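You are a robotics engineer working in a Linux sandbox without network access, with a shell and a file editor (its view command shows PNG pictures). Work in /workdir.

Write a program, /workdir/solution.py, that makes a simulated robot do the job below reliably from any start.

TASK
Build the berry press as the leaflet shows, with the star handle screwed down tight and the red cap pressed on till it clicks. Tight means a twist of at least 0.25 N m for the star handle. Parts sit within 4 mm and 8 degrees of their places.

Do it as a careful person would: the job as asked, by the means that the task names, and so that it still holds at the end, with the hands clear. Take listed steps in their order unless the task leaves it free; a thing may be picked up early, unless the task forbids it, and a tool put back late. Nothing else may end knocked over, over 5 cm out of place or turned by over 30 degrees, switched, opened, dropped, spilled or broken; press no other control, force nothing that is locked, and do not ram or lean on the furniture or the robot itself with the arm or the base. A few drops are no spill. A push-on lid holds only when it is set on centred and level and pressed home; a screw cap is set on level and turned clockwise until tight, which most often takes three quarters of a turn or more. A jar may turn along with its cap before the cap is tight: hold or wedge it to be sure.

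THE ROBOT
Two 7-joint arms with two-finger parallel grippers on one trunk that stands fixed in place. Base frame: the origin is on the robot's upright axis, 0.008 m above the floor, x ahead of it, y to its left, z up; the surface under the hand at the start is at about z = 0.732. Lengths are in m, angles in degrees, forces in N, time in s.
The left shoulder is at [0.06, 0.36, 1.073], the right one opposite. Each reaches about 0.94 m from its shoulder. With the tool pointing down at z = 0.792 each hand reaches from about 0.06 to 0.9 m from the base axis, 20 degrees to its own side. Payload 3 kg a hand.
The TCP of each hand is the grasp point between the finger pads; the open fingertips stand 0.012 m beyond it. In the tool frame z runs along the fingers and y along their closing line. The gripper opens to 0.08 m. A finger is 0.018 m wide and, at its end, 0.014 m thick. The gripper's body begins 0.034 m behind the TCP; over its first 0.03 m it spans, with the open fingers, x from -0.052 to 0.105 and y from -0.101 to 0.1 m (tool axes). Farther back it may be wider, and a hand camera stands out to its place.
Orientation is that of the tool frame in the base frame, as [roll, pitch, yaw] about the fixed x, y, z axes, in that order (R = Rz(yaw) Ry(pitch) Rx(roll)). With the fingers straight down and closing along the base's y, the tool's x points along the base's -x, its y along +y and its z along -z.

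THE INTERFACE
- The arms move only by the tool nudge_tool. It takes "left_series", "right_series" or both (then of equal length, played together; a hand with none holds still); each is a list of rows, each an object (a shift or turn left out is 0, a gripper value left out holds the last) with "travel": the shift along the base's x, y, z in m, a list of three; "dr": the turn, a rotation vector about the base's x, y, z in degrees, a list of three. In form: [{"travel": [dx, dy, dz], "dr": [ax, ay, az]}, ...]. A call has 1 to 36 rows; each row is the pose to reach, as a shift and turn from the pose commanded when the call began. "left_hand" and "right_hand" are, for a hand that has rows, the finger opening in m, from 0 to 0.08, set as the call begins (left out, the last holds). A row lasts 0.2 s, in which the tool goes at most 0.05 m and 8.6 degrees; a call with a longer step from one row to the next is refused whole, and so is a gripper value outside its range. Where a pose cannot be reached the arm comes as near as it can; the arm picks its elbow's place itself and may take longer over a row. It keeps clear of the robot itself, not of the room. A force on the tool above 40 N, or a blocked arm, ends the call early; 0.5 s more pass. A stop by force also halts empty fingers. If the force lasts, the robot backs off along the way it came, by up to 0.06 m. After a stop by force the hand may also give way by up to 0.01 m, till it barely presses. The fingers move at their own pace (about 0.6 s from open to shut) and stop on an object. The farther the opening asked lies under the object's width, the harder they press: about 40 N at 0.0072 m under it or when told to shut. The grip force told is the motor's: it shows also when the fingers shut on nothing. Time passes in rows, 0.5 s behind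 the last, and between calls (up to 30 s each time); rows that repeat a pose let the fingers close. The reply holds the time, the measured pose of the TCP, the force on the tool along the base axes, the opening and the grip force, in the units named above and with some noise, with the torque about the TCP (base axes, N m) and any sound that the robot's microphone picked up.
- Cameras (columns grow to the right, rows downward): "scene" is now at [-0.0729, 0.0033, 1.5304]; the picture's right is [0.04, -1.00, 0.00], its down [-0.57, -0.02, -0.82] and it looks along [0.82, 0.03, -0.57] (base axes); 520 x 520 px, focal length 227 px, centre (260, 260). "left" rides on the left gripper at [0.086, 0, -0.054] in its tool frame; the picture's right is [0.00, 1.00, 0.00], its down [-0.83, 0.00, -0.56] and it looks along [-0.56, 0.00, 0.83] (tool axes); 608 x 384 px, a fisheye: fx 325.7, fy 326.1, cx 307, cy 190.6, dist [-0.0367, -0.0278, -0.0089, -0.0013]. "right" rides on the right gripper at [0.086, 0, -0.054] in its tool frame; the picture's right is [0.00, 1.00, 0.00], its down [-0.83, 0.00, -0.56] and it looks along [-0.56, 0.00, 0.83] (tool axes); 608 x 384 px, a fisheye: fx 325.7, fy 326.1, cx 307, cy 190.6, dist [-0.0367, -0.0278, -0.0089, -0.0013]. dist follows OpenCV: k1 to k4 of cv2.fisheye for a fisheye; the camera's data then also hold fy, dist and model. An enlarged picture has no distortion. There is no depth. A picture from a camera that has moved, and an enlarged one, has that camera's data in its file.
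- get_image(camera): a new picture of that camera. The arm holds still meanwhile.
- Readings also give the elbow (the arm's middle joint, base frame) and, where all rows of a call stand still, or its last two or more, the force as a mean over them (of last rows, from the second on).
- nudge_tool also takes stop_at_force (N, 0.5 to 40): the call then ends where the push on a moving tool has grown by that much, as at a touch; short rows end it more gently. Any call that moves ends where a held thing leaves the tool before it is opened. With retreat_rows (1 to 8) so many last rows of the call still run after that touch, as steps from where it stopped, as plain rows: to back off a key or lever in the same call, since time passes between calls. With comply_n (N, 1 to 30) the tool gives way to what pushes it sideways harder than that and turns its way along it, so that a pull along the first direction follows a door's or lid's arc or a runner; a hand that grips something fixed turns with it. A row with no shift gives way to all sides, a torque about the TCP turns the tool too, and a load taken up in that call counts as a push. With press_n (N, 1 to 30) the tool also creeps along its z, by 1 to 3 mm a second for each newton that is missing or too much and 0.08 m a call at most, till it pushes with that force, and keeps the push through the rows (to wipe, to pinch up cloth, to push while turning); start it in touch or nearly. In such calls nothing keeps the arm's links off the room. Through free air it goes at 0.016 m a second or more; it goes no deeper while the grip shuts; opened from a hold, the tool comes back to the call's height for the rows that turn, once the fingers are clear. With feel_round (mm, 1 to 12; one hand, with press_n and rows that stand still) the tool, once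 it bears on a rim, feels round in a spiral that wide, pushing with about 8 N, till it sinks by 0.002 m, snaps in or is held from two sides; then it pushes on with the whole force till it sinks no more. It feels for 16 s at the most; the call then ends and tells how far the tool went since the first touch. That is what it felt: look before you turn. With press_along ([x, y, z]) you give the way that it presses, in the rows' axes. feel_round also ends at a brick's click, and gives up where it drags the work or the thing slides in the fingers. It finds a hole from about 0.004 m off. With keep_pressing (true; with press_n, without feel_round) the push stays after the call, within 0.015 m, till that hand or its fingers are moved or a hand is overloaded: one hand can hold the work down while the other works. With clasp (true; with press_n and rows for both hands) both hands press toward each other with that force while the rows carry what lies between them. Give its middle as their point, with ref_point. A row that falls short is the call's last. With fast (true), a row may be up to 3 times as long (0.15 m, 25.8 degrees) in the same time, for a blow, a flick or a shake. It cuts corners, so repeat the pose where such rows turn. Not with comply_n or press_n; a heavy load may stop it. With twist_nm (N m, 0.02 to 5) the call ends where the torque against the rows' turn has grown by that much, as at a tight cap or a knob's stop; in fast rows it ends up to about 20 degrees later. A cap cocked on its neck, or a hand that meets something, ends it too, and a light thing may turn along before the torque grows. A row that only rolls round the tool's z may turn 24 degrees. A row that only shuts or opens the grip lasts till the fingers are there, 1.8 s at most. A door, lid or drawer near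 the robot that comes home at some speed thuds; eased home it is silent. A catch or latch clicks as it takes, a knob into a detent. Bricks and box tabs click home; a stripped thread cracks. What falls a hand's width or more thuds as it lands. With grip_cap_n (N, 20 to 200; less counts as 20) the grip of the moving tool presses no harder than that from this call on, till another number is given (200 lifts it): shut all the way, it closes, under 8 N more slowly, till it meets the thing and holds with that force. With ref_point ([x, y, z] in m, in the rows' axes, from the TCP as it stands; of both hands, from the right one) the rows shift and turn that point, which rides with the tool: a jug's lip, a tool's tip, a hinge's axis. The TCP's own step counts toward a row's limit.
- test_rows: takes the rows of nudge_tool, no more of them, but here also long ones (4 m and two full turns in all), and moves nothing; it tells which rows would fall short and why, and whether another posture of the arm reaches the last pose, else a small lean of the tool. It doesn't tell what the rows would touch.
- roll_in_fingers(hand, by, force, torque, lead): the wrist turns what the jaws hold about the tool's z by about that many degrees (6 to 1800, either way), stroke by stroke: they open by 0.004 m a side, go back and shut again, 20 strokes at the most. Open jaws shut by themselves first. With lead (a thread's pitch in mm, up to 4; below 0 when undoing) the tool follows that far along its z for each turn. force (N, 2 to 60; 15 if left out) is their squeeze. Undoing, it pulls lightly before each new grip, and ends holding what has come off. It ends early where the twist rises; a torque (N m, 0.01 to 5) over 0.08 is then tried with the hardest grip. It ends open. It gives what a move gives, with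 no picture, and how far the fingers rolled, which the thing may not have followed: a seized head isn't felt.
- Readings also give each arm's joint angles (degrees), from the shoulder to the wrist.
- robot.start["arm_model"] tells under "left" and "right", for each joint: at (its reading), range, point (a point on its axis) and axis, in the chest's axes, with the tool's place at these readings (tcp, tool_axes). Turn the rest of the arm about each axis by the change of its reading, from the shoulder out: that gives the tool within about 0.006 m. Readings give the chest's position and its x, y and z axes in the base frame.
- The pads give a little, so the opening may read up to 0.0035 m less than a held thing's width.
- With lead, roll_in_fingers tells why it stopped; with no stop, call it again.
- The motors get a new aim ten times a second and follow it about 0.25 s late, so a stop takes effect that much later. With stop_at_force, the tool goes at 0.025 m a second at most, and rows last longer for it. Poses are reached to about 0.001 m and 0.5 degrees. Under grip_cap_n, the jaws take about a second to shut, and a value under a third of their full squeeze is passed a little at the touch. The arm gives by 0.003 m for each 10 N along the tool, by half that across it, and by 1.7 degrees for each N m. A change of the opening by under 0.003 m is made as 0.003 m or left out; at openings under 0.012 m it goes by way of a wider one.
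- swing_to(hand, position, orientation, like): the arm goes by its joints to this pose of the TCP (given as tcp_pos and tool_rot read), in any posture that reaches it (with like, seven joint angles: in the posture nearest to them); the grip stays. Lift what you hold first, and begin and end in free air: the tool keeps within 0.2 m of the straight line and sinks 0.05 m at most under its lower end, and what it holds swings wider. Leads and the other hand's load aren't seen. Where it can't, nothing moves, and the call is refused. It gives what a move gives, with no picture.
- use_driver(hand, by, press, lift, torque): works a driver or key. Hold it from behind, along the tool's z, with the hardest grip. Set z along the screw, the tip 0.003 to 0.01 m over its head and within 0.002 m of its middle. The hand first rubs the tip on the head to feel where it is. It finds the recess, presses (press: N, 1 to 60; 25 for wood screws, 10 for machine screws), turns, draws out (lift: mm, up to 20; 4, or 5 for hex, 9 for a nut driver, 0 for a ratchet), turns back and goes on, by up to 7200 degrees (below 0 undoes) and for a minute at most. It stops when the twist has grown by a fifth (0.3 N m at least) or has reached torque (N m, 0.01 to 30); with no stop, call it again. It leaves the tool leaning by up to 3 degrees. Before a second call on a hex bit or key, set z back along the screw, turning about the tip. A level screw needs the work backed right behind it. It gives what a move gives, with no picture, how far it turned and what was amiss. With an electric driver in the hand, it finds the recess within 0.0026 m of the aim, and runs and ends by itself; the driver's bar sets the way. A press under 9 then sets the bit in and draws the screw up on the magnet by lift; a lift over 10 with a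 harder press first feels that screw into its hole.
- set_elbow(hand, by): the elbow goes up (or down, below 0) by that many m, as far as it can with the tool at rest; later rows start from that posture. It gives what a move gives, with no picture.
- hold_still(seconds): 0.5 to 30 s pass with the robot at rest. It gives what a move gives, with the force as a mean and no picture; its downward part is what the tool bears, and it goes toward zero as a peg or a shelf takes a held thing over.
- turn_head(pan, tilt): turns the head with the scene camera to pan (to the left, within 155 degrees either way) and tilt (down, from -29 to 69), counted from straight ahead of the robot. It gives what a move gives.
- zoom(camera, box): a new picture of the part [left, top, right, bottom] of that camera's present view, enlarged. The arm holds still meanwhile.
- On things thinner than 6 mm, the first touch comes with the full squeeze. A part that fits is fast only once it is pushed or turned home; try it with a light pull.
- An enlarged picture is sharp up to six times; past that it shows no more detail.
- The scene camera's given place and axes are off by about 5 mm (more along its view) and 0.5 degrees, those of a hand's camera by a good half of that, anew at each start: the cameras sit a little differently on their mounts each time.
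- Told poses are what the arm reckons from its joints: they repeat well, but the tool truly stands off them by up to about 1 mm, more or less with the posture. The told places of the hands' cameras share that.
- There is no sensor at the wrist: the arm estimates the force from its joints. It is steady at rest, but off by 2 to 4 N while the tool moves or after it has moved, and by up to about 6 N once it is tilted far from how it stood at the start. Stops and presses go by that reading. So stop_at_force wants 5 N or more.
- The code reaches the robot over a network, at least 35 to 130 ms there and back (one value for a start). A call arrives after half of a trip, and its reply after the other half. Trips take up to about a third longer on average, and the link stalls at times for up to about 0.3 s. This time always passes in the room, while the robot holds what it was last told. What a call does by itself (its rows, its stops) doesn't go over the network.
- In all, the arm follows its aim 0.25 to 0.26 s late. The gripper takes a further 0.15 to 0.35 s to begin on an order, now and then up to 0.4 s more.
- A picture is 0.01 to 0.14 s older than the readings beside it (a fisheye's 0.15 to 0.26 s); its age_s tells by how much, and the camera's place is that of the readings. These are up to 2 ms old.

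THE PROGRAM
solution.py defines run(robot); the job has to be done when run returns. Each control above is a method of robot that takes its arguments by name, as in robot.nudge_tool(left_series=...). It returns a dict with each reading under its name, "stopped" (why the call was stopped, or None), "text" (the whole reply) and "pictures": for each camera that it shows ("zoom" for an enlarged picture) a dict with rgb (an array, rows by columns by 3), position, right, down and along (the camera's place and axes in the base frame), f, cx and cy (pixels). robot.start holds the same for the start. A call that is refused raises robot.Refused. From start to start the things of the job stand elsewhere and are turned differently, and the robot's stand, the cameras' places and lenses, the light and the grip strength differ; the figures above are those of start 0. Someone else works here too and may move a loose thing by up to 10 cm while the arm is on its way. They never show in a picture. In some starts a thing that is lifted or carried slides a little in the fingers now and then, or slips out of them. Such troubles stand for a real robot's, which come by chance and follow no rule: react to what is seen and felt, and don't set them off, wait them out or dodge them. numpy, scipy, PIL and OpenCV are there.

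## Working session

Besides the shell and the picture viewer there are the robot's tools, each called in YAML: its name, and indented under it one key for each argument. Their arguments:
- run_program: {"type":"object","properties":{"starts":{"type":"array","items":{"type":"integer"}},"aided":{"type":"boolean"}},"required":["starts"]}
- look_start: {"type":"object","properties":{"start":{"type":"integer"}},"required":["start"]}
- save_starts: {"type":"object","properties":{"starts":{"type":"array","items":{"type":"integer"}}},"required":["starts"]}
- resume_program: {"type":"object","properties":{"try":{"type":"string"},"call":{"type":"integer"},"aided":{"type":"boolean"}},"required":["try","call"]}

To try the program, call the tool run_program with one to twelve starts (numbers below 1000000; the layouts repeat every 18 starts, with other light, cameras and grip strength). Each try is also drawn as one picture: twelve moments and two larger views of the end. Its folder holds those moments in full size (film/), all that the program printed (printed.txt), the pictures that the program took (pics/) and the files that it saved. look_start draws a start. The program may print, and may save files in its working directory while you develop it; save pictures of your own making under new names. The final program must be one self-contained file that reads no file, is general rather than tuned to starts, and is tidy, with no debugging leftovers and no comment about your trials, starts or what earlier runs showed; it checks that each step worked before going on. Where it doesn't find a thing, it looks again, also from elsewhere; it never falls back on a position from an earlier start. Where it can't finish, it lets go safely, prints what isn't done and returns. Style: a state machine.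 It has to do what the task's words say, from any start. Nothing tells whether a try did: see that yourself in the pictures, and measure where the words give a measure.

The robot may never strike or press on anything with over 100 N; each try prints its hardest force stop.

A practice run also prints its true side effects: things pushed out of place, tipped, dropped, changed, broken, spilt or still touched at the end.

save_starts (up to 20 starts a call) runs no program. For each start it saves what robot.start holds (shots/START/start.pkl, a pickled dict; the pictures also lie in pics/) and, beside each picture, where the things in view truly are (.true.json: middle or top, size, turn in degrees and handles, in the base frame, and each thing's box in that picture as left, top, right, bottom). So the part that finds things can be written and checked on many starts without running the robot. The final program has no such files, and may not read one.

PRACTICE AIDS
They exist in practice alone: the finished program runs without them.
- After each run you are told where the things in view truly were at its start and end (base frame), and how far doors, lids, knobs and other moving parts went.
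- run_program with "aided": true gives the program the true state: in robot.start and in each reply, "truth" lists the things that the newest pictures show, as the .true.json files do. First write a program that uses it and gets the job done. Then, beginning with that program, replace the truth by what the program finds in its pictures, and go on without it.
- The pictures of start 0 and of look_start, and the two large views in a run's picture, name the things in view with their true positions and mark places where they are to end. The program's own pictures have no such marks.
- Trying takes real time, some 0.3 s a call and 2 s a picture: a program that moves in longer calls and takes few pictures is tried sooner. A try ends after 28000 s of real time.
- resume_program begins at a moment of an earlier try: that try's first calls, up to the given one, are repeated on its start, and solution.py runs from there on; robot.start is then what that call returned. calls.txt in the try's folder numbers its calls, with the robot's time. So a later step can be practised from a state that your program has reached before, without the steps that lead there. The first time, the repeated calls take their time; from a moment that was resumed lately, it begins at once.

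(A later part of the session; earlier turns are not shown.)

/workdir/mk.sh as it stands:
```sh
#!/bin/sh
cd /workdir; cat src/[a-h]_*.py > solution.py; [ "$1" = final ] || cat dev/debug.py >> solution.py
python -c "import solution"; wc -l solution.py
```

```bash
cd /workdir && for d in runs/058_*; do echo $d $(tail -2 $d/printed.txt | cut -c1-100); done; ./mk.sh final; awk 'length>120' solution.py; sed -n 1,620p solution.py
```

```text
runs/058_start412 The press is built.
runs/058_start413 The press is built.
runs/058_start414 The press is built.
runs/058_start415 The press is built.
runs/058_start416 The press is built.
runs/058_start417 The press is built.
runs/058_start7001 The press is built.
runs/058_start7002 The press is built.
runs/058_start7003 The press is built.
runs/058_start7004 The press is built.
runs/058_start7005 The press is built.
runs/058_start7006 The press is built.
1786 solution.py
"""Build the berry press: staves, hoop, plate, spacer, washer, star handle, cap.

Every part is known by its shape. The head camera finds it roughly and a hand
camera fits the shape to the picture's edges: where the part lies, how it sits
in the fingers, and whether it ended in its place. Grips and paths are chosen
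against the arms' reach and a model of everything seen so far. The class Build
at the end is the state machine. Lengths are in m, angles in degrees, and poses
are 4 x 4 matrices in the base frame unless said otherwise.
"""
from copy import copy
from dataclasses import dataclass
from functools import cache, partial
from itertools import combinations, islice, product

import cv2
import numpy as np
from numpy.linalg import inv, norm
from scipy.spatial import ConvexHull, KDTree
from scipy.spatial.distance import cdist
from scipy.spatial.transform import Rotation

MM = 0.001
UP = np.array([0.0, 0.0, 1.0])


# --------------------------------------------------------------------- poses

def shift(x=0.0, y=0.0, z=0.0):
    pose = np.eye(4)
    pose[:3, 3] = x, y, z
    return pose


def turn(axis, degrees):
    pose = np.eye(4)
    pose[:3, :3] = Rotation.from_euler(axis, degrees, degrees=True).as_matrix()
    return pose


def leaning(heading, lean):
    """A tool that points down and by `lean` towards the heading, its camera on that side."""
    return turn("z", heading) @ turn("y", -lean) @ turn("x", 180)


def carry(pose, points):
    """The points of a frame, seen from outside it."""
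    return np.asarray(points) @ pose[:3, :3].T + pose[:3, 3]


def within(pose, points):
    """Outside points, seen from within a frame."""
    return (np.asarray(points) - pose[:3, 3]) @ pose[:3, :3]


def nudged(pose, travel=(0, 0, 0), spin=(0, 0, 0)):
    """The pose, shifted and spun (a rotation vector, radians) about its own origin."""
    result = pose.copy()
    result[:3, :3] = cv2.Rodrigues(np.array(spin, float))[0] @ pose[:3, :3]
    result[:3, 3] += travel
    return result


def raised(pose, height):
    return nudged(pose, UP * height)


def placed(pose, point):
    return nudged(pose, np.asarray(point) - pose[:3, 3])


def change(first, second):
    """The travel and spin that lead from one pose to another."""
    spin = Rotation.from_matrix(second[:3, :3] @ first[:3, :3].T).as_rotvec()
    return second[:3, 3] - first[:3, 3], spin


def through(poses, step=0.04, degrees=7.5):
    """Evenly spaced poses along a path, after its first one."""
    legs = [change(first, second) for first, second in zip(poses, poses[1:])]
    lengths = [max(norm(travel) / step, np.degrees(norm(spin)) / degrees, 1e-6) for travel, spin in legs]
    marks = np.cumsum([0] + lengths)
    path = []
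    for done in np.interp(spaced(0, marks[-1], 1)[1:], marks, range(len(poses))):
        leg = min(int(done), len(legs) - 1)
        path.append(nudged(poses[leg], *np.multiply(legs[leg], done - leg)))
    return path


def unit(vectors):
    return vectors / np.maximum(norm(vectors, axis=-1, keepdims=True), 1e-12)


def angle(first, second):
    return np.degrees(np.arccos(np.clip(unit(first) @ unit(second), -1, 1)))


def bearing(vector):
    return np.degrees(np.arctan2(vector[1], vector[0]))


def spaced(first, last, step):
    return np.linspace(first, last, int(np.ceil(norm(np.subtract(last, first)) / step)) + 1)


def lattice(*axes):
    return np.stack(np.meshgrid(*axes, indexing="ij"), -1).reshape(-1, len(axes))


# -------------------------------------------------------------------- shapes
# Shapes are given in mm. An edge is a row of a point and the edge's direction there.

def line(first, last, step):
    count = max(1, round(norm(last - first) / step))
    parts = (np.arange(count)[:, None] + 0.5) / count
    return np.hstack([first + parts * (last - first), np.tile(unit(last - first), (count, 1))])


def circle(centre, radius, step):
    around = np.linspace(0, 2 * np.pi, max(8, round(2 * np.pi * radius / step)), endpoint=False)
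    outward = np.stack([np.cos(around), np.sin(around), 0 * around], 1)
    return np.hstack([centre + radius * outward, np.cross(UP, outward)])


def polar(radius, degrees, height=0.0):
    return np.array([radius * np.cos(np.radians(degrees)), radius * np.sin(np.radians(degrees)), height])


class Tube:
    """An upright round solid, with a bore or a narrower top if wanted."""

    def __init__(self, outer, bottom, top, bore=0, crown=None, at=(0, 0, 0)):
        sizes = MM * np.array([outer, bottom, top, bore, crown or outer])
        self.outer, self.bottom, self.top, self.bore, self.crown = sizes
        self.at = MM * np.array(at)

    def radius(self, height):
        return self.outer + (self.crown - self.outer) * (height - self.bottom) / (self.top - self.bottom)

    def gap(self, points):
        x, y, z = (points - self.at).T
        out = np.hypot(x, y)
        wall = np.maximum(out - self.radius(z), self.bore - out if self.bore else -np.inf)
        return np.maximum(wall, np.maximum(self.bottom - z, z - self.top))

    def edges(self, eye, step):
        ends = self.bottom + 0.1 * MM, self.top - 0.1 * MM
        found = [circle(self.at + UP * z, radius, step)
                 for z in ends for radius in (self.radius(z), self.bore) if radius]
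        eye = eye - self.at
        aside = np.degrees(np.arccos(np.clip(self.radius(eye[2]) / max(norm(eye[:2]), MM), -1, 1)))
        for side in (aside, -aside) if 0 < aside < 180 else ():
            found.append(line(*(self.at + polar(self.radius(z), bearing(eye) + side, z) for z in ends), step))
        return np.vstack(found)

    def skin(self, step):
        heights = spaced(self.bottom, self.top, 1.5 * step)
        return np.vstack([circle(self.at + UP * z, self.radius(z), step)[:, :3] for z in heights])


class Block:
    """A convex solid, given by its corners."""

    def __init__(self, corners, pose=shift()):
        corners = carry(pose, MM * np.vstack(corners))
        self.planes = np.unique(ConvexHull(corners).equations.round(7), axis=0)
        faces = abs(corners @ self.planes[:, :3].T + self.planes[:, 3]) < 1e-6
        self.lines = [(corners[a], corners[b]) for a, b in combinations(range(len(corners)), 2)
                      if (faces[a] & faces[b]).sum() > 1]
        self.drawn = {}

    def gap(self, points):
        return (self.planes[:, :3] @ points.T + self.planes[:, 3:]).max(0)

    def edges(self, eye, step):
        if step not in self.drawn:
            self.drawn[step] = np.vstack([line(*ends, step) for ends in self.lines])
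        return self.drawn[step]

    def skin(self, step):
        return np.vstack([spaced(*ends, step) for ends in self.lines])


def box(xs, ys, zs, pose=shift()):
    return Block(lattice(xs, ys, zs), pose)


class Shape:
    """Solids joined into one, and marks: further straight edges on their surface."""

    def __init__(self, *solids, marks=()):
        self.solids, self.marks = solids, MM * np.array(marks)
        self.skin = np.vstack([solid.skin(4 * MM) for solid in solids])
        self.low, self.high = self.skin.min(0), self.skin.max(0)
        self.size = norm(self.high - self.low)
        self.step = min(MM + self.size / 80, 8 * MM)

    def gap(self, points, most=0.03):
        """How far the points lie outside the shape at least, counted up to `most`."""
        gaps = np.full(len(points), most)
        near = ((points > self.low - most) & (points < self.high + most)).all(1)
        if near.any():
            gaps[near] = np.min([solid.gap(points[near]) for solid in self.solids], 0, initial=most)
        return gaps

    def hides(self, points, eye):
        """Which of the points the shape hides from an eye."""
        rays = unit(eye - points) + 1e-12
        walls = (np.stack([self.low - MM, self.high + MM])[:, None] - points) / rays
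        first, last = walls.min(0).max(1), np.minimum(walls.max(0).min(1), norm(eye - points, axis=1) - 0.03)
        depths = np.r_[0, MM, np.arange(2.5 * MM, self.size, 2.5 * MM)] + np.maximum(first, 0)[:, None]
        which, step = np.nonzero(depths < last[:, None])
        inside = self.gap(points[which] + rays[which] * depths[which, step, None]) < -0.05 * MM
        return np.bincount(which[inside], minlength=len(points)) > 0

    def outline(self, eye, step):
        """The edges that an eye sees of the shape, evenly spaced as it sees them."""
        edges = np.vstack([solid.edges(eye, step) for solid in self.solids]
                          + [line(*ends, step) for ends in self.marks])
        lengths = norm(np.cross(edges[:, 3:], unit(eye - edges[:, :3])), axis=1)
        edges = edges[np.diff(np.cumsum(lengths).round(), prepend=0) > 0]
        return edges[~self.hides(edges[:, :3], eye)]


@cache
def hand_shape(opening):
    """The gripper with its camera and wrist, in the tool frame, for an opening in whole mm."""
    fingers = []
    for side in (1, -1):
        def across(*offsets):
            return side * (opening / 2 + np.array(offsets))
        fingers += [box((-9, 9), across(0, 14), (-7, 12)),
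                    Block([lattice((-9, 9), across(5, 15), [-7]), lattice((-11, 11), across(9, 26), (-20, -34))])]
    return Shape(*fingers,
                 box((-20, 20), (-103, 103), (-100, -34)),
                 box((-52, 0), (-18, 18), (-80, -40)),
                 box((74, 110), (-20, 20), (-87, -53)),
                 Block([lattice([26], (-8, 8), (-100, -88)), lattice([80], (-8, 8), (-80, -68))]),
                 Tube(34, -100, -45, crown=20), Tube(46, -135, -100), Tube(60, -290, -135))


# ------------------------------------------------------------------ the parts
# The pan's origin is the middle of its underside, that of every other part its centre.

@dataclass(eq=False)
class Thing:
    shape: Shape
    pose: np.ndarray = None

    @property
    def place(self):
        return self.pose[:3, 3]

    @property
    def skin(self):
        return carry(self.pose, self.shape.skin)

    def gap(self, points, most=0.03):
        return self.shape.gap(within(self.pose, points), most)

    def hides(self, points, eye):
        return self.shape.hides(within(self.pose, points), within(self.pose, eye))


@dataclass(eq=False)
class Hold:
    tool: np.ndarray        # the tool's pose in the frame of the upright part
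    width: float
    cost: float
    room: float = 0.014     # how much wider than the part the fingers come down

    @property
    def opening(self):
        return self.width + self.room


@dataclass(eq=False)
class Kind:
    name: str
    shape: Shape
    turns: list             # the turns that leave it as it is
    holds: list
    seats: list = ()        # where it belongs, in the pan's frame
    entry: float = 0.0      # from how far above its seat it is guided
    drop: float = 0.0       # from how far above its seat it may be let go
    proud: float = 0.0      # how far above its seat it stays till it is fastened
    clarity: float = 0.57   # the share of its edges that a picture has to bear out


@dataclass(eq=False)
class Part(Thing):
    kind: Kind = None
    seat: np.ndarray = None     # the seat that it was given
    last_seen: np.ndarray = None
    mounted: bool = False       # it is on the press
    done: bool = False          # and needs no more fastening

    @property
    def is_upright(self):
        return abs(self.pose[2, 2]) > 0.97

    def lose(self, last_seen):
        self.pose, self.last_seen = None, last_seen
        self.mounted = self.done = False


def facing(headings):
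    return [turn("z", heading) for heading in headings]


def turns(count, either_way_up=False):
    flips = (0, 180) if either_way_up else (0,)
    return [turn("x", flip) @ turn("z", 360 * k / count) for flip in flips for k in range(count)]


def holds(width, point, heading, costs):
    """Holds across a width at a point (mm), one for each lean that has a cost."""
    return [Hold(shift(*MM * np.array(point)) @ leaning(heading, lean), width * MM, cost)
            for lean, cost in costs.items()]


def spare_holds(shape, widths, heights, aside=0, short=8):
    """Fingertip holds from all round, for a part that has fallen: across each heading's width, at each height."""
    spares = [Hold(shift(0, aside * MM, height * MM) @ leaning(heading, lean) @ shift(z=-short * MM), width * MM,
                   6 + abs(heading) / 30 + abs(abs(lean) - 50) / 100 + rank / 4, 7 * MM)
              for (heading, width), (rank, height), lean
              in product(widths.items(), enumerate(heights), range(-170, 180, 20))]
    return [hold for hold in spares
            if hand_shape(round(hold.opening / MM)).gap(within(hold.tool, shape.skin)).min() > MM]


def grounded(shape, pose):
    """A pose, raised till the shape's lowest point is at height 0."""
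    return raised(pose, -carry(pose, shape.skin)[:, 2].min())


def any_rests(kind):
    """Poses of a part every way up, leaving out those that look the same."""
    either_way_up = kind.turns[-1][2, 2] < 0
    rolls = range(0, 360 * (1 + either_way_up) // len(kind.turns), 30)
    return [grounded(kind.shape, turn("zyz", (roll, tilt, heading)))
            for roll, tilt in product(rolls, range(0, 181 - 90 * either_way_up, 15))
            for heading in np.arange(0, 360, 360 / round(1 + 29 * np.sin(np.radians(tilt))))]


SLOT = np.array([[41, -15, 30], [51, -15, 30], [51, 15, 30], [41, 15, 30]])
SPOUT_AND_POSTS = Shape(
    Block([lattice((-12, 12), [-82], (10, 24)), lattice((-7, 7), [-108], (10, 20))]),
    *(Tube(4.2, 12, 66, at=polar(59.6, 22.5 + 90 * k)) for k in range(4)))
STAVE_CORNERS = np.vstack([lattice((-4.5, 4.5), (-14.5, 14.5), (-41.2, 41.2)),
                           lattice((-2.6, 2.6), (-12.5, 12.5), (-45, 45))])
# At these leans the spindle passes between the gripper's body and its camera.
ROUND_SPINDLE = {46: 0, 54: 0.4}
ANY_LEAN = {**ROUND_SPINDLE, 22: 0.3, 0: 0.3}

PAN = Kind(
    "pan",
    Shape(Tube(83.8, 11, 24, bore=78.8), Tube(79.5, 0, 12, crown=83.5), *SPOUT_AND_POSTS.solids,
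          Block([polar(59.3, 22.5 + 45 * k, z) for k in range(8) for z in (12, 30)]),
          Tube(5.7, 30, 141), Tube(4.2, 140, 168), Tube(4.2, 168, 170, crown=2.8),
          marks=[carry(pose, SLOT[[side - 1, side]]) for pose in turns(8) for side in range(4)]),
    turns(24), holds(11.4, (0, 0, 90), 0, {48: 0}), clarity=0.5)
STAVE = Kind(
    "stave", Shape(Block(STAVE_CORNERS)), turns(2, True),
    holds(9, (0, -5.5, 37), 90, {38: 0}) + holds(9, (0, -2, 38), 90, {46: 0.3, 54: 1, -46: 2})
    + holds(9, (0, -10, 36), 90, {31: 0.4})
    + holds(29, (-11, 0, 36), 180, {-35: 3, -50: 3, -65: 3}) + holds(29, (-9, 0, 36), 0, {70: 3.5}),
    [pose @ shift(0.046, 0, 0.057) for pose in turns(8)], entry=0.018, drop=0.012)
HOOP = Kind(
    "hoop", Shape(Tube(57.4, -9, 9, bore=54.5)), turns(24, True),
    [hold for side in (-56, 56) for hold in holds(4.4, (0, side, 11), 0, {**ROUND_SPINDLE, 20: 6, -20: 6})],
    [shift(z=0.075)], entry=0.036, drop=0.034)
PLATE = Kind(
    "pressing plate", Shape(Tube(39, -18, -8.8, bore=6.5), Tube(14, -8.8, 21, bore=6.5)), turns(24),
    holds(28, (0, 0, 14), 0, ROUND_SPINDLE),
    [shift(z=0.051)], entry=0.140, drop=0.07)
SPACER = Kind(
    "spacer", Shape(Tube(22.8, -21.7, 21.7, bore=6.7)), turns(24, True),
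    holds(46, (0, 0, 15), 0, {**ROUND_SPINDLE, -46: 1.5}),
    [shift(z=0.094)], entry=0.098, drop=0.02, clarity=0.64)
WASHER = Kind(
    "washer", Shape(Tube(14.7, -5, 5, bore=7.4)), turns(24, True),
    holds(30, (0, 0, 10.5), 0, {**ROUND_SPINDLE, 22: 0.3, 62: 1.2}) + holds(30, (0, 0, 8), 0, {0: 0.3}),
    [shift(z=0.121)], entry=0.054, drop=0.025)
HANDLE = Kind(
    "star handle",
    Shape(Tube(13.5, -12, -3.5, bore=6.4), Tube(20.7, -4, 12, bore=6.4),
          *(Tube(6.4, -4, 12, at=polar(19.6, 60 * k)) for k in range(6))),
    turns(6), holds(48, (0, 0, 7), 0, ANY_LEAN),
    [shift(z=0.138)], entry=0.044, drop=0.016, proud=0.008, clarity=0.52)
CAP = Kind(
    "red cap", Shape(Tube(9, -10, 6, bore=5), Tube(8.5, 5, 6.4, bore=5.5), Tube(9, 6, 10, crown=4.8)), turns(24),
    holds(18, (0, 0, 8), 0, ANY_LEAN) + holds(18, (-4, 0, 11), 0, {35: 1.2})
    + holds(18, (-6.5, 0, 3), 180, {-35: 1.5, -50: 1.5, -65: 1.5}),
    [shift(z=0.168)], entry=0.012, drop=0.005, proud=0.002, clarity=0.44)
STAVE.holds += spare_holds(STAVE.shape, {0: 29, 16: 30, -16: 30, 32: 29, -32: 29, 90: 9}, (18, 27, 0, 35, 9, 42))
STAVE.holds += spare_holds(STAVE.shape, {90: 9}, (18, 30, 0, 40), aside=8)
PLATE.holds += spare_holds(PLATE.shape, {0: 28}, [8], short=3)
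SPACER.holds += spare_holds(SPACER.shape, {0: 46}, (0, 12), short=3)
WASHER.holds += spare_holds(WASHER.shape, {0: 30}, [0])
HANDLE.holds += spare_holds(HANDLE.shape, {0: 48, 30: 52}, [4])
CAP.holds += spare_holds(CAP.shape, {0: 18}, [0])

# The board's origin is the middle of its top, with x to the back and the rack on the left.
BOARD = box((-128, 128), (-390, 390), (-9, 0))
TABLE = box((-700, 500), (-900, 900), (-400, -9))
GROUND = Shape(BOARD, TABLE)
LEAFLET_CORNERS = np.vstack([lattice((-96, 96), (-210, 210), [0]), lattice((54, 57), (-210, 210), [265])])
LEAFLET = Shape(Block(LEAFLET_CORNERS))
BEHIND_BOARD = Block([lattice((135, 500), (-600, 30), [-9]), lattice((285, 500), (-600, 30), [270])])
HOLDERS = [shift(x, y, 0.045) @ turn("z", 90) for y, x in lattice(0.145 + 0.052 * np.arange(4), (-0.05, 0.05))]
RACK = Shape(*(box((-10, 10), (-22, 22), (-45, -31), pose) for pose in HOLDERS))
BOARD_WITH_STAVES = Shape(BOARD, *(Block(STAVE_CORNERS, pose) for pose in HOLDERS))


# -------------------------------------------------------------------- seeing

DIRECTIONS = 12


def crosswise(slants):
    return np.stack([-np.sin(slants), np.cos(slants)], 1)


def votes(slants):
    """Weights for edges that give each direction the same say; they add up to 1, or less for very few."""
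    normals = crosswise(slants)
    return (normals @ inv(normals.T @ normals + np.eye(2)) * normals).sum(1) / 2


class View:
    """The edges in one picture, and the camera that took it.

    The mount's pose is how far the camera truly stands off its told place.
    """

    def __init__(self, picture, mount, hand=None):
        self.mount, self.hand, self.rgb = mount, hand, picture["rgb"]
        self.told = shift(*picture["position"])
        axes = np.array([picture[axis] for axis in ("right", "down", "along")])
        self.told[:3, :3] = Rotation.from_matrix(axes.T).as_matrix()
        self.focal = np.array([picture["f"], picture.get("fy", picture["f"])])
        self.centre = np.array([picture["cx"], picture["cy"]]) - 0.5
        self.bend = picture.get("dist")
        self.corner = np.array(self.rgb.shape[1::-1]) - 1
        self.index(*self.find_edges())

    def find_edges(self):
        """The pixels on sharp edges (shadows have soft ones), and each edge's slant."""
        image = cv2.GaussianBlur(self.rgb.astype(np.float32), (0, 0), 0.9)
        gain = 25 / np.sqrt(cv2.blur(image, (15, 15)) + 15)
        across, down = ((cv2.Sobel(image, -1, *order) * gain).astype(np.int16) for order in ((1, 0), (0, 1)))
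        steepness = np.hypot(across, down).max(2)
        least = max(2.5 * np.median(steepness), 18)
        sharp = steepness > 1.8 * cv2.erode(steepness, np.ones((5, 5)))
        rows, columns = np.nonzero(sharp * cv2.Canny(across, down, least, 1.7 * least, L2gradient=True))
        slopes = across[rows, columns] + 1j * down[rows, columns]
        return np.stack([columns, rows], 1), np.angle(-(slopes ** 2).sum(1)) / 2

    def index(self, spots, slants):
        """Keep edges for lookup: in a tree, and as a map of distances for each direction."""
        self.spots, self.slants, self.tree = spots, slants, KDTree(self.features(spots, slants))
        self.distances = np.ones((DIRECTIONS, *self.rgb.shape[:2]), np.uint8)
        for number, layer in enumerate(self.distances):
            columns, rows = spots[np.cos(2 * (slants - np.pi * number / DIRECTIONS)) > 0.83].T
            layer[rows, columns] = 0
            layer[:] = cv2.convertScaleAbs(np.minimum(cv2.distanceTransform(layer, cv2.DIST_L2, 3), 99), alpha=4)
            layer[[0, -1]] = layer[:, [0, -1]] = 255

    def without(self, things):
        """This view, less the edges that the hand and known things account for."""
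        known = np.zeros(self.rgb.shape[:2], np.uint8)
        for thing in filter(None, [*things, self.hand]):
            for solid in thing.shape.solids:
                points = carry(thing.pose, solid.skin(4 * MM))
                pixels = self.project(points[self.shows(points)]).round().astype(np.int32)
                if len(pixels):
                    cv2.fillConvexPoly(known, cv2.convexHull(pixels), 1)
        kept = cv2.dilate(known, np.ones((5, 5)))[self.spots[:, 1], self.spots[:, 0]] == 0
        rest = copy(self)
        rest.index(self.spots[kept], self.slants[kept])
        return rest

    @staticmethod
    def features(pixels, slants):
        return np.column_stack([pixels, 3 * np.cos(2 * slants), 3 * np.sin(2 * slants)])

    @property
    def pose(self):
        return self.told @ self.mount.pose

    @property
    def eye(self):
        return self.pose[:3, 3]

    def scale(self, point):
        """Pixels to the metre at a point."""
        return self.focal[0] / norm(point - self.eye, axis=-1)

    def project(self, points):
        points = within(self.pose, points)
        if self.bend is None:
            return points[..., :2] / points[..., 2:] * self.focal + self.centre
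        out = np.hypot(points[..., :1], points[..., 1:2]) + 1e-12
        off = np.minimum(np.arctan2(out, points[..., 2:]), 1.2)
        return points[..., :2] * (off / out * np.polyval([*self.bend[::-1], 1], off * off)) * self.focal + self.centre

    def shows(self, points):
        pixels = self.project(points)
        return ((pixels > 3) & (pixels < self.corner - 3)).all(1) & (angle(points - self.eye, self.pose[:3, 2]) < 57)

    def shows_red(self, points):
        columns, rows = np.clip(self.project(points) + 0.5, 0, self.corner).astype(int).T
        red, green, blue = cv2.blur(self.rgb, (5, 5))[rows, columns].astype(float).T
        return red + blue - 2 * green > 0.09 * (red + green + blue + 30)

    def edges(self, thing, others):
        """The edges of a thing that the picture should show, in the thing's frame."""
        edges = thing.shape.outline(within(thing.pose, self.eye), thing.shape.step)
        points = carry(thing.pose, edges[:, :3])
        shown = self.shows(points)
        for other in [*others, self.hand]:
            if other not in (thing, None):
                shown[shown] = ~other.hides(points[shown], self.eye)
        return edges[shown]

    def draw(self, edges, poses):
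        """Where the edges come to lie in the picture for each pose, and their slants."""
        turned = poses[:, :3, :3].transpose(0, 2, 1)
        points = edges[:, :3] @ turned + poses[:, None, :3, 3]
        pixels = self.project(points)
        along = self.project(points + 0.1 * MM * edges[:, 3:] @ turned) - pixels
        return pixels, np.arctan2(along[..., 1], along[..., 0])

    def likeness(self, edges, poses, slack):
        """For each pose, the share of the edges that lie on the picture's, give or take the slack."""
        if not len(edges):
            return np.zeros(len(poses))
        pixels, slants = self.draw(edges[::len(edges) // 120 + 1], poses)
        columns, rows = np.clip(pixels + 0.5, 0, self.corner).astype(int).T
        layers = np.rint(slants.T * (DIRECTIONS / np.pi)).astype(int) % DIRECTIONS
        worth = np.exp(-(np.arange(256) / 4 / (1 + slack * self.scale(poses[0, :3, 3]))) ** 2)
        return votes(slants[0]) @ worth[self.distances[layers, rows, columns]]

    def matches(self, edges, pose, slack):
        """Which edges the picture shows, their slants, and the ways in pixels to where it shows them."""
        (pixels,), (slants,) = self.draw(edges, pose[None])
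        far, nearest = self.tree.query(self.features(pixels, slants))
        return far < 1.2 + slack * self.scale(carry(pose, edges[:, :3])), slants, self.spots[nearest] - pixels

    def misses(self, edges, pose, slack):
        """The edges' points that have a match, their miss in pixels, and how a shift would change it."""
        found, slants, ways = self.matches(edges, pose, slack)
        points, normals = carry(pose, edges[found, None, :3]), crosswise(slants[found])
        moved = (self.project(points + 1e-5 * np.eye(3)) - self.project(points)) / 1e-5
        return points[:, 0], (ways[found] * normals).sum(1), (moved @ normals[..., None])[..., 0]


class Doubt:
    """How far a thing may be off its pose: in mm along and degrees about the axes of a frame."""

    def __init__(self, thing, travel, spin, frame=None):
        self.thing, self.start, self.off = thing, thing.pose, np.zeros(6)
        self.frame = shift(*thing.place) if frame is None else frame
        self.spread = np.r_[np.multiply(travel, [MM] * 3), np.radians(spin) * np.ones(3)]

    def poses(self, offs):
        steps = offs * self.spread
        motions = np.tile(np.eye(4), (len(steps), 1, 1))
        motions[:, :3, :3], motions[:, :3, 3] = Rotation.from_rotvec(steps[:, 3:]).as_matrix(), steps[:, :3]
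        return self.frame @ motions @ inv(self.frame) @ self.start

    def settle(self, off):
        self.off, self.thing.pose = off, self.poses(off[None])[0]

    def slopes(self, frame, points, pulls):
        pulls = pulls @ frame[:3, :3]
        return np.hstack([pulls, np.cross(within(frame, points), pulls)]) * self.spread


def scatter(doubt, views, others):
    """Try many poses within the doubt, ever closer round the best ones."""
    chance, thing = np.random.default_rng(0), doubt.thing
    reach = doubt.spread[:3].max() + doubt.spread[3:].max() * thing.shape.size / 4
    best, width = np.zeros((30, 6)), 1.0
    while width == 1 or width * reach > 0.8 * MM:
        offs = np.vstack([best, np.repeat(best, 20, 0) + width * chance.normal(size=(600, 6))])
        poses = doubt.poses(offs)
        scores = np.mean([view.likeness(view.edges(thing, others), poses, width * reach / 4) for view in views], 0)
        best = offs[np.argsort(0.002 * (offs ** 2).sum(1) - scores)[:30]]
        doubt.settle(best[0])
        width *= 0.6


def refine(doubts, views, others):
    """Least squares on the edges, for things and camera mounts alike."""
    mounts = [view.mount for view in views]
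    pairs = [(view, doubt.thing) for view in views for doubt in doubts if doubt.thing not in mounts]
    for count, slack in enumerate(MM * np.array([2, 1.5, 1, 1, 0.7, 0.7, 0.5, 0.5])):
        if count % 4 == 0:
            outlines = [view.edges(thing, others) for view, thing in pairs]
        slopes, wanted = [np.eye(6 * len(doubts))], [-doubt.off for doubt in doubts]
        for (view, thing), edges in zip(pairs, outlines):
            points, misses, pulls = view.misses(edges, thing.pose, slack)
            weights = 4 / np.sqrt(len(edges) + 20) / np.hypot(1, 2 * misses / (1 + slack * view.scale(points)))
            pulls = pulls * weights[:, None]
            slopes.append(np.hstack([doubt.slopes(doubt.frame, points, pulls) if doubt.thing is thing
                                     else doubt.slopes(view.pose, points, -pulls) * (doubt.thing is view.mount)
                                     for doubt in doubts]))
            wanted.append(misses * weights)
        steps = np.linalg.lstsq(np.vstack(slopes), np.concatenate(wanted))[0]
        for doubt, step in zip(doubts, steps.reshape(-1, 6)):
            doubt.settle(doubt.off + step)


def agreement(thing, views, others):
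    """The share of a thing's edges that the pictures bear out; the worst picture counts.

    A crease between two faces may not show in flat light, so only a missing contour counts against it.
    """
    shares = []
```

```bash
cd /workdir && sed -n 620,1130p solution.py
```

```text
    shares = []
    for view in views:
        edges = view.edges(thing, others)
        behind = edges[:, :3] + MM * unit(edges[:, :3] - within(thing.pose, view.eye))
        found, slants, _ = view.matches(edges, thing.pose, 0.5 * MM)
        due = found | (thing.shape.gap(behind) > -0.15 * MM)
        shares.append(votes(slants[due]) @ found[due])
    return min(shares)


def fit(doubt, views, others):
    """Move a thing to where the pictures show it, and tell how well they do."""
    scatter(doubt, views, others)
    refine([doubt], views, others)
    return agreement(doubt.thing, views, others)


def locate(thing, view, others):
    """Fit an upright thing that may be some centimetres off its place, in any direction."""
    thing.pose = next(likely_poses([view], thing.shape, [thing.pose], lattice(*[spaced(-0.05, 0.05, 0.005)] * 3), 1))
    return fit(Doubt(thing, 7, (0.01, 0.01, 3)), [view], others)


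def calibrate(thing, views, others):
    """Find an upright thing and the cameras' mounts together, from views all round it."""
    mounts = list(dict.fromkeys(view.mount for view in views))
    slopes, wanted = [0.1 * np.eye(3 * len(mounts), 3 * len(mounts) + 3)], [np.zeros(3 * len(mounts))]
    for view in views:
        locate(thing, view, others)
        slopes.append(np.hstack([-view.pose[:3, :3] * (mount is view.mount) for mount in mounts] + [np.eye(3)]))
        wanted.append(thing.place)
    *offsets, place = np.linalg.lstsq(np.vstack(slopes), np.concatenate(wanted))[0].reshape(-1, 3)
    thing.pose = placed(thing.pose, place)
    for mount, offset in zip(mounts, offsets):
        mount.pose = mount.pose @ shift(*offset)
    refine([Doubt(thing, 5, (0.01, 0.01, 2))] + [Doubt(mount, 4, 0.4) for mount in mounts], views, others)
    return agreement(thing, views, others)


def likely_poses(views, shape, lies, spots, count):
    """The most promising poses for a shape that lies in one of some ways on one of the spots."""
    poses, scores = [], []
    cells = np.unique((spots - spots.min(0)) // (0.23 if len(views) == 1 else 0.14), axis=0, return_inverse=True)[1]
    for lie, cell in product(lies, np.unique(cells)):
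        batch, score = np.tile(lie, (np.sum(cells == cell), 1, 1)), 1
        batch[:, :3, 3] += spots[cells == cell]
        for view in views:
            edges = shape.outline(within(batch.mean(0), view.eye), 2.5 * shape.step)
            score = score * view.likeness(edges, batch, 2 * MM + shape.size / 100)
            kept = np.argsort(-score)[:len(batch) // 20 + 3]
            batch, score = batch[kept], score[kept]
        poses.append(batch)
        scores.append(score)
    poses, scores = np.vstack(poses), np.concatenate(scores)
    for _ in range(count):
        best = poses[scores.argmax()]
        yield best
        scores[(norm((poses - best)[:, :2, 3], axis=1) < 0.015) & (angle(poses[:, :3, 2], best[:3, 2]) < 25)] = -1


# ---------------------------------------------------------------- kinematics

class Linkage:
    """One arm's joints, for many postures at once. Angles are in radians here.

    The ranges are narrowed to postures with the elbow well bent and the wrist not flipped.
    """

    SEEDS = np.radians([[0, 30, 0, 90, 0, 60, 0], [0, 40, 0, 130, 0, -25, 0]])

    def __init__(self, model, chest):
        self.rest = np.radians(model["at"])
        self.low, self.high = np.radians(model["range"]).T
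        self.low[3:6] = np.radians([44, -125, -30])
        self.high[4] = np.radians(125)
        self.points = carry(chest, model["point"])
        self.axes = unit(np.array(model["axis"]) @ chest[:3, :3].T)
        self.tool = shift(*model["tcp"])
        self.tool[:3, :3] = Rotation.from_matrix(np.array(model["tool_axes"]).T).as_matrix()
        self.tool = chest @ self.tool
        self.shoulder = self.points[0]

    def forward(self, joints):
        """The tool's poses, and a point on each joint's axis with that axis."""
        frame = np.tile(np.eye(4), (len(joints), 1, 1))
        points, axes = [], []
        for point, axis, turned in zip(self.points, self.axes, (joints - self.rest).T):
            points.append(frame[:, :3, :3] @ point + frame[:, :3, 3])
            axes.append(frame[:, :3, :3] @ axis)
            step = np.tile(np.eye(4), (len(joints), 1, 1))
            step[:, :3, :3] = Rotation.from_rotvec(turned[:, None] * axis).as_matrix()
            step[:, :3, 3] = point - step[:, :3, :3] @ point
            frame = frame @ step
        return frame @ self.tool, np.stack(points, 1), np.stack(axes, 1)

    def solve(self, poses, near=None):
        """Postures for the poses, and their strain (infinite where out of reach)."""
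        seeds = self.SEEDS if near is None else near[None]
        joints = np.tile(seeds, (len(poses), 1))
        poses = np.repeat(poses, len(seeds), 0)
        if near is None:
            joints[:, 0] = np.radians(bearing((poses[:, :3, 3] - self.shoulder).T)) * self.axes[0, 2]
        middle, half = (self.high + self.low) / 2, (self.high - self.low) / 2
        for count in range(32):
            tool, points, axes = self.forward(joints)
            miss = np.hstack([(poses - tool)[:, :3, 3], 0.3 * (poses - tool)[:, :3, 2]])
            slope = np.concatenate([np.cross(axes, tool[:, None, :3, 3] - points),
                                    0.3 * np.cross(axes, tool[:, None, :3, 2])], 2)
            ease = -0.2 * ((joints - middle) / half) ** 5 - joints * [0, 0, 0.3, 0, 0, 0, 0]
            ease *= (count < 24) * np.array([1, 1, 1, 1, 1, 1, 0])
            wanted = miss - np.einsum("nji,nj->ni", slope, ease)
            square = slope.transpose(0, 2, 1) @ slope + np.eye(6) * (1e-2 if count < 8 else 1e-4)
            step = ease + (slope @ np.linalg.solve(square, wanted[..., None]))[..., 0]
            step /= np.maximum(1, abs(step).max(1, keepdims=True) / 0.4)
            joints = np.clip(joints + step, self.low, self.high)
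        tool, _, axes = self.forward(joints)
        have, want = tool[:, :3, 0], poses[:, :3, 0]
        joints[:, 6] += np.arctan2((np.cross(have, want) * axes[:, 6]).sum(1), (have * want).sum(1))
        joints[:, 6] -= 2 * np.pi * np.round((joints[:, 6] - (middle if near is None else near)[6]) / (2 * np.pi))
        room = np.degrees(np.minimum(joints - self.low, self.high - joints))
        strain = 2 * np.exp(-room / 14).sum(1) + 0.3 * joints[:, 2] ** 2 + 0.2 * joints[:, 4] ** 2
        strain[(norm(miss, axis=1) > MM) | (room[:, 6] < 6)] = np.inf
        better = np.arange(0, len(poses), len(seeds)) + strain.reshape(-1, len(seeds)).argmin(1)
        return joints[better], strain[better]

    def forearm(self, joints):
        """The centres of balls of FOREARM_RADIUS that cover the forearm in one posture."""
        _, (points,), (axes,) = self.forward(joints[None])
        back, inward = unit(points[3] - points[5]), axes[5] * self.axes[0, 2]
        return points[5] + lattice((0, 0.07, 0.14, 0.21), (0, 0.065)) @ np.stack([back, inward])


# ------------------------------------------------------------------- the arms

FOREARM_RADIUS = 0.055
WIDE_OPEN = 0.08
HALF_OPEN = 0.056
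FINGERTIP = 0.012
CAMERA_MOUNT = shift(0.086, 0, -0.054) @ turn("y", -34.2) @ turn("z", 90)


class Trouble(Exception):
    """A step did not work out."""


class Obstacles:
    """What an arm has to keep clear of."""

    def __init__(self, bench, things):
        self.bench, self.things = bench, things
        self.points = np.vstack([thing.skin for thing in things] + [bench.place])

    def gap(self, body, graze=0.0):
        """The least gap to a thing that moves; it may come nearer to the bench by `graze`."""
        return min(body.gap(self.points).min(), self.bench.gap(body.skin).min() + graze)

    def forearm_gap(self, balls):
        return min(cdist(balls, self.points).min(), self.bench.gap(balls, 0.15).min()) - FOREARM_RADIUS


class Link:
    """The robot and its latest readings."""

    def __init__(self, robot):
        self.robot, self.readings, self.sounds = robot, dict(robot.start), []

    def call(self, control, **arguments):
        try:
            reply = getattr(self.robot, control)(**arguments)
        except self.robot.Refused as refusal:
            raise Trouble(f"{control} was refused: {refusal}") from refusal
        self.readings.update(reply)
        self.sounds += [row for row in reply["text"].splitlines() if row.startswith("heard")]
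        return reply


@dataclass
class Stance:
    """A pose of a tool that is in reach and has room."""
    cost: float = np.inf
    tool: np.ndarray = None
    joints: np.ndarray = None
    lift: float = 0.0       # by how much it had to be raised for that

    def __bool__(self):
        return self.tool is not None


class Arm:
    def __init__(self, link, side):
        self.link, self.side = link, side
        chest = shift(*link.readings["chest position"])
        chest[:3, :3] = np.array(link.readings["chest axes"]).T
        self.linkage = Linkage(link.readings["arm_model"][side], chest)
        self.home = shift(0.42, 0.5 if side == "left" else -0.5, 1.07) @ leaning(180, 0)
        self.mount = Thing(None, np.eye(4))
        self.load = None  # what it holds, with its pose in the tool frame

    def reading(self, name):
        return np.array(self.link.readings[f"{self.side}_{name}"], float)

    @property
    def pose(self):
        return shift(*self.reading("tcp_pos")) @ turn("xyz", self.reading("tool_rot"))

    @property
    def joints(self):
        return np.radians(self.reading("joint angles"))

    @property
    def opening(self):
        return float(self.reading("width"))

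    @property
    def hand(self):
        return Thing(hand_shape(round(self.opening / MM)), self.pose)

    def view(self):
        return View(self.link.call("get_image", camera=self.side)["pictures"][self.side], self.mount, self.hand)

    def gap(self, obstacles, tool, joints, opening, load=None, graze=0.0):
        """The room that the arm, and its load, would have in a pose."""
        gap = obstacles.gap(Thing(hand_shape(round(opening / MM)), tool), graze)
        if gap > 0 and load:
            gap = min(gap, obstacles.gap(Thing(load.shape, tool @ load.pose)))
        if gap > 0:
            gap = min(gap, obstacles.forearm_gap(self.linkage.forearm(joints)) - 6 * MM)
        return gap

    def stance(self, tools, opening, obstacles, lifts, hover, limit=np.inf):
        """The easiest of some poses to come down to from `hover` above, raised as little as need be."""
        best = Stance(limit)
        hand = hand_shape(round(opening / MM))
        tools = [tool for tool in tools
                 if tool[2, 2] < -0.25 and obstacles.gap(Thing(hand, raised(tool, lifts[-1])), graze=MM) > 1.5 * MM]
        if not tools:
            return Stance()
        postures, strains = self.linkage.solve(tools + [raised(tool, hover) for tool in tools])
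        costs = (strains + 0.04 * norm(postures - self.joints, axis=1)).reshape(2, -1).max(0)
        costs += [min(1.2 * norm(change(self.pose, tool)[1]), 0.3) for tool in tools]
        for index in np.argsort(costs):
            if costs[index] >= best.cost:
                break
            for lift in lifts[::-1]:
                tool = raised(tools[index], lift)
                if self.gap(obstacles, tool, postures[index], opening, graze=MM) < 1.5 * MM:
                    break
                room = self.gap(obstacles, tool, postures[index], opening, graze=0.02)
                cost = costs[index] + 60 * (lift - lifts[0]) + 0.5 * np.exp(-room / 0.008)
                if cost < best.cost:
                    best = Stance(cost, tool, postures[index], lift)
        return best or Stance()

    def rows(self, poses):
        rows, spin, start = [], np.zeros(3), self.pose
        for pose in poses:
            travel, short = change(start, pose)
            spin = min(short, short - 2 * np.pi * unit(short), key=lambda way: norm(way - spin))
            rows.append({"travel": travel.tolist(), "dr": np.degrees(spin).tolist()})
        return {f"{self.side}_series": rows}

    def reaches(self, poses):
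        some = poses[::-(len(poses) // 36 + 1)][::-1]
        return "every row is in reach" in self.link.call("test_rows", **self.rows(some))["text"]

    def is_at(self, pose, slack=0.005):
        travel, spin = change(self.pose, pose)
        return norm(travel) + 0.05 * norm(spin) < slack

    def follow(self, poses, opening=None, **options):
        """Go through the poses, till something stops the arm. Gives the last reply."""
        if opening is not None:
            options[f"{self.side}_hand"] = float(np.clip(opening, 0, WIDE_OPEN))
        for first in range(0, len(poses), 30):
            stretch = poses[first:first + 30]
            reply = self.link.call("nudge_tool", **self.rows(stretch), **options)
            if reply["stopped"] or not self.is_at(stretch[-1]):
                break
        return reply

    def move(self, goal, opening=None, step=0.03, **options):
        """Go straight to a pose and settle there."""
        return self.follow(through([self.pose, goal], step) + [goal] * 2, opening, **options)

    def lower(self, goal, force=9):
        """Go gently to a pose. Tells how far from it a touch has stopped the tool."""
        stopped = self.move(goal, step=0.003, stop_at_force=force)["stopped"]
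        return norm(change(self.pose, goal)[0]) if stopped or not self.is_at(goal) else 0.0

    def grip(self, opening):
        self.follow([self.pose] * 5, opening)

    def back_off(self):
        if not self.load:
            self.grip(self.opening + 0.007)
        self.move(raised(self.pose, np.clip(self.home[2, 3] - self.pose[2, 3], 0, 0.05)))

    def raise_elbow(self):
        """Long moves let the elbow sink; all plans count on it being up."""
        _, (points,), _ = self.linkage.forward(self.linkage.solve([self.pose], self.joints)[0])
        sag = float(points[3, 2] - self.reading("elbow")[2])
        if sag > 0.03:
            self.link.call("set_elbow", hand=self.side, by=sag)

    def ways(self, goal, joints, obstacles, opening):
        """Paths up, across and down to a pose that keep clear of everything, the lowest first."""
        start = self.pose
        for height in max(start[2, 3], goal[2, 3]) + np.arange(0, 0.3, 0.025):
            first, last = raised(start, height - start[2, 3]), raised(goal, height - goal[2, 3])
            (before,), _ = self.linkage.solve([first], self.joints)
            (after,), _ = self.linkage.solve([last], joints)
            postures = spaced(before, after, 0.1)
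            tools = self.linkage.forward(postures)[0]
            straight = np.linspace(first[:3, 3], last[:3, 3], len(tools))
            for across in [placed(*pair) for pair in zip(tools, straight)], list(tools):
                if all(self.gap(obstacles, *state, opening, self.load) > 0.015 for state in zip(across, postures)):
                    yield through([start, first]) + through([first, *across[1:-1], last]) + through([last, goal])

    def travel(self, goal, joints, obstacles, opening=None):
        """Go to a pose, in a posture like the given one, over whatever is in between."""
        self.raise_elbow()
        widest = max(self.opening, opening or 0)
        for way in islice(self.ways(goal, joints, obstacles, widest), 6):
            if self.reaches(way):
                stopped = self.follow(way + [goal] * 2, opening)["stopped"]
                break
        else:
            stopped = self.swing(goal, joints, obstacles) or self.move(goal, opening)["stopped"]
        if stopped or not self.is_at(goal):
            raise Trouble(f"the {self.side} hand did not arrive: {stopped or 'it fell short'}")

    def swing(self, goal, joints, obstacles):
        """Change the posture by stages, high above the work, and end above a pose. Tells what stopped the arm."""
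        height = max(obstacles.bench.place[2] + 0.36, goal[2, 3])
        self.move(raised(self.pose, max(0, height - self.pose[2, 3])))
        stages = spaced(self.joints, joints, 1.0)[1:]
        for stage, tool in zip(stages, self.linkage.forward(stages)[0]):
            (posture,), _ = self.linkage.solve([raised(tool, height - tool[2, 3])], stage)
            (tool,), _, _ = self.linkage.forward(posture[None])
            reply = self.link.call(
                "swing_to", hand=self.side, position=tool[:3, 3].tolist(), like=np.degrees(posture).tolist(),
                orientation=Rotation.from_matrix(tool[:3, :3]).as_euler("xyz", degrees=True).tolist())
            if reply["stopped"]:
                return reply["stopped"]
        return None

    def go_home(self, obstacles):
        if not self.is_at(self.home):
            self.travel(self.home, self.linkage.solve([self.home])[0][0], obstacles)

    def go_look(self, target, distance, like, obstacles, asides=(0,)):
        """Bring the camera to where it sees a point, turned much like a given pose.

        The point is seen at one of the angles `asides` to the right of the picture's middle.
        """
        tools, costs = [], []
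        turned = [like] + [leaning(*angles) for angles in product(range(0, 360, 30), (0, 20, 40, 60))]
        for tool, side, farther in product(turned, asides, (0, 0.04, 0.09)):
            camera = tool @ CAMERA_MOUNT @ turn("y", side)
            eye = target - (distance + farther) * camera[:3, 2]
            tools.append(nudged(tool, eye - camera[:3, 3]))
            hidden = any(thing.hides(target[None], eye)[0] for thing in obstacles.things)
            costs.append(2 * norm(change(like, tool)[1]) + 10 * farther + 5 * hidden)
        postures, strains = self.linkage.solve(np.array(tools))
        for index in np.argsort(costs + strains)[:np.isfinite(strains).sum()]:
            if self.gap(obstacles, tools[index], postures[index], WIDE_OPEN, self.load) > 0.02:
                return self.travel(tools[index], postures[index], obstacles, None if self.load else WIDE_OPEN)
        raise Trouble(f"the {self.side} hand finds no place to look from")


# ------------------------------------------------------------------ the scene

class Scene:
    """Where the board, the pan and the parts are. A part that is lost or held has no pose."""

    TILE = 88   # an enlarged picture of so many pixels is still sharp

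    def __init__(self, link):
        self.link, self.mount = link, Thing(None, np.eye(4))
        self.bench, self.rack = Thing(Shape(BOARD, TABLE, BEHIND_BOARD)), Thing(RACK)
        self.pan = Part(PAN.shape, kind=PAN)
        self.parts = [Part(kind.shape, kind=kind) for kind in [STAVE] * 8 + [HOOP, PLATE, SPACER, WASHER, HANDLE, CAP]]

    def first(self, kind):
        return next(part for part in self.parts if part.kind is kind)

    def mounted(self):
        return [part for part in self.parts if part.mounted]

    def things(self, *apart):
        return [thing for thing in (self.rack, self.pan, *self.parts) if thing.pose is not None and thing not in apart]

    def obstacles(self, *apart):
        return Obstacles(self.bench, self.things(*apart))

    def glance(self):
        return View(self.link.call("get_image", camera="scene")["pictures"]["scene"], self.mount)

    def overview(self):
        """The head camera's view of all that the arms can reach, put together from enlarged pictures."""
        whole = self.glance()
        corners = whole.project(np.vstack([lattice((0.36, 1.02), (-0.66, 0.66), [0.73]), [0.9, 0, 0.95]]))
        count = np.minimum(np.ceil(np.ptp(corners, axis=0) / self.TILE), whole.corner // self.TILE).astype(int)
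        first = (corners.min(0) + corners.max(0) - count * self.TILE) / 2
        left, top = np.clip(first, 0, whole.corner - count * self.TILE).astype(int).tolist()
        tiles = [[self.link.call("zoom", camera="scene", box=[x, y, x + self.TILE, y + self.TILE])["pictures"]["zoom"]
                  for x in range(left, left + count[0] * self.TILE, self.TILE)]
                 for y in range(top, top + count[1] * self.TILE, self.TILE)]
        rgb = np.vstack([np.hstack([tile["rgb"] for tile in row]) for row in tiles])
        return View({**tiles[0][0], "rgb": rgb}, self.mount)

    def find_pan(self, view):
        known = self.pan.pose is not None
        middle = self.pan.place if known else np.array([0.7, 0, 0.745])
        spots = middle + lattice(spaced(-0.26, 0.26, 0.005), spaced(-0.32, 0.32, 0.005), [0])
        found = Thing(PAN.shape, next(likely_poses([view], PAN.shape, facing((0, 15, 30)), spots, 1)))
        share = fit(Doubt(found, (5, 5, 1), (0.01, 0.01, 8)), [view], [])
        if (share if known else locate(found, view, [])) < PAN.clarity:
            raise Trouble("the pan is not to be seen")
        self.move_pan(found.pose)
        self.orient_pan([view])

    def orient_pan(self, views):
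        """The slots look alike; the spout and the posts tell which way round the pan stands."""
        def shown(pose):
            return sum(agreement(Thing(SPOUT_AND_POSTS, pose), [view], []) for view in views)
        self.move_pan(max((self.pan.pose @ turned for turned in turns(8)), key=shown))

    def move_pan(self, pose):
        for part in self.mounted():
            part.pose = pose @ inv(self.pan.pose) @ part.pose
        self.pan.pose = pose

    def track_pan(self, views, hidden_by=()):
        """Correct the pan's pose, by more where it fits poorly. Tells whether the pan is still there."""
        found, others = Thing(PAN.shape, self.pan.pose), [*self.things(self.pan), *hidden_by]
        shares = {found: fit(Doubt(found, (2, 2, 0.5), (0.01, 0.01, 1)), views, others)}
        if shares[found] < 0.8:
            for trial in (Thing(PAN.shape, self.pan.pose @ turned) for turned in facing((-20, 0, 20))):
                shares[trial] = fit(Doubt(trial, (10, 10, 0.5), (0.01, 0.01, 7)), views, others) - 0.08
        found = max(shares, key=shares.get)
        if shares[found] > PAN.clarity:
            self.move_pan(found.pose)
        return shares[found] > PAN.clarity

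    def find_board(self, view):
        spots = self.pan.place + lattice(*[spaced(-0.18, 0.18, 0.006)] * 2, [0])
        lies = facing(range(-24, 25, 2))
        boards = [Thing(BOARD_WITH_STAVES, pose) for pose in likely_poses([view], BOARD_WITH_STAVES, lies, spots, 2)]
        shares = [fit(Doubt(board, (4, 4, 0.2), (0.01, 0.01, 1)), [view], [self.pan]) for board in boards]
        if max(shares) < 0.5:
            raise Trouble("the board with the staves is not to be seen")
        self.bench.pose = self.rack.pose = boards[np.argmax(shares)].pose
        for stave, holder in zip(self.parts, HOLDERS):
            stave.pose = self.rack.pose @ holder

    def find_leaflet(self, views):
        """The leaflet stands behind the board. Unless it is found, the arms keep out of all that room."""
        spots = carry(self.bench.pose, lattice(spaced(0.21, 0.36, 0.004), spaced(-0.4, 0, 0.004), [-9 * MM]))
        lies = facing(bearing(self.bench.pose[:3, 0]) + np.arange(-12, 13))
        leaflet = Thing(LEAFLET, next(likely_poses(views, LEAFLET, lies, spots, 1)))
        if fit(Doubt(leaflet, (4, 4, 0.2), (0.01, 0.01, 1)), views, []) > 0.55:
            room = Block(1.035 * LEAFLET_CORNERS, inv(self.bench.pose) @ leaflet.pose @ shift(-0.01))
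            self.bench.shape = Shape(BOARD, TABLE, room)

    def align_rack(self, part):
        """A stave that was measured in its holder tells more exactly where the rack is."""
        off = min((part.place - carry(self.rack.pose, holder[:3, 3]) for holder in HOLDERS), key=norm)
        if norm(off) < 10 * MM:
            self.rack.pose = nudged(self.rack.pose, 0.75 * off)

    def stands(self, kind):
        """Free places to put a part down, in groups: upright, tipped so that it falls upright, and lying.

        A stave only stands in the rack. All else goes on the table before the board.
        """
        obstacles = self.obstacles(self.rack)
        for tilt in (0, -90) if kind is STAVE else (0, 25, -90):
            poses = [shift(-0.21, y, -9 * MM) @ grounded(kind.shape, turn("zyz", (roll, tilt, heading)))
                     for y, heading, roll in product((0, -0.14, 0.14), (-45, 45), (0, 90) if kind is STAVE else [0])]
            if kind is STAVE and not tilt:
                poses = HOLDERS
            stands = [Thing(kind.shape, self.rack.pose @ pose) for pose in poses]
            yield [stand.pose for stand in stands if obstacles.gap(stand, graze=0.03) > 0.01]

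    def spots(self, views, step):
        """Points of the board and the table that the views show."""
        spots = lattice(spaced(-0.36, 0.3, step), spaced(-0.53, 0.53, step), [0.0])
        spots = spots[self.bench.shape.gap(spots + [-0.01, 0, MM]) > 0]
        spots[:, 2] -= TABLE.gap(spots) * (BOARD.gap(spots) > MM)
        spots = carry(self.bench.pose, spots)
        return spots[np.all([view.shows(spots) & (view.scale(spots) > 700) for view in views], 0)]

    def lost(self, kind):
        return [part for part in self.parts if part.kind is kind and part.pose is None]

    def is_credible(self, kind, trial, views):
        """Whether a part can be where it seems to be. The leaflet's print may look like anything."""
        rays = [(view.eye, trial.place - view.eye) for view in views]
        behind = np.array([eye + ray * (self.bench.place[2] + MM - eye[2]) / ray[2] for eye, ray in rays])
        core = (trial.skin + trial.place) / 2
        return (all(norm(thing.place - trial.place) > 0.012 for thing in self.things())
                and trial.gap(self.obstacles(self.rack).points).min() > -3.5 * MM
                and (self.bench.gap(behind).min() > 0 or self.bench.gap(trial.skin + 0.03 * UP).min() > 0.02)
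                and (kind is not CAP or all(view.shows_red(core).mean() > 0.4 for view in views)))

    def search(self, kind, views, lies, spots, known, guesses=()):
        """Look for the lost parts of a kind near some guesses, and on spots where no known thing shows.

        Gives the hunches that were too weak to go by, with their shares.
        """
```

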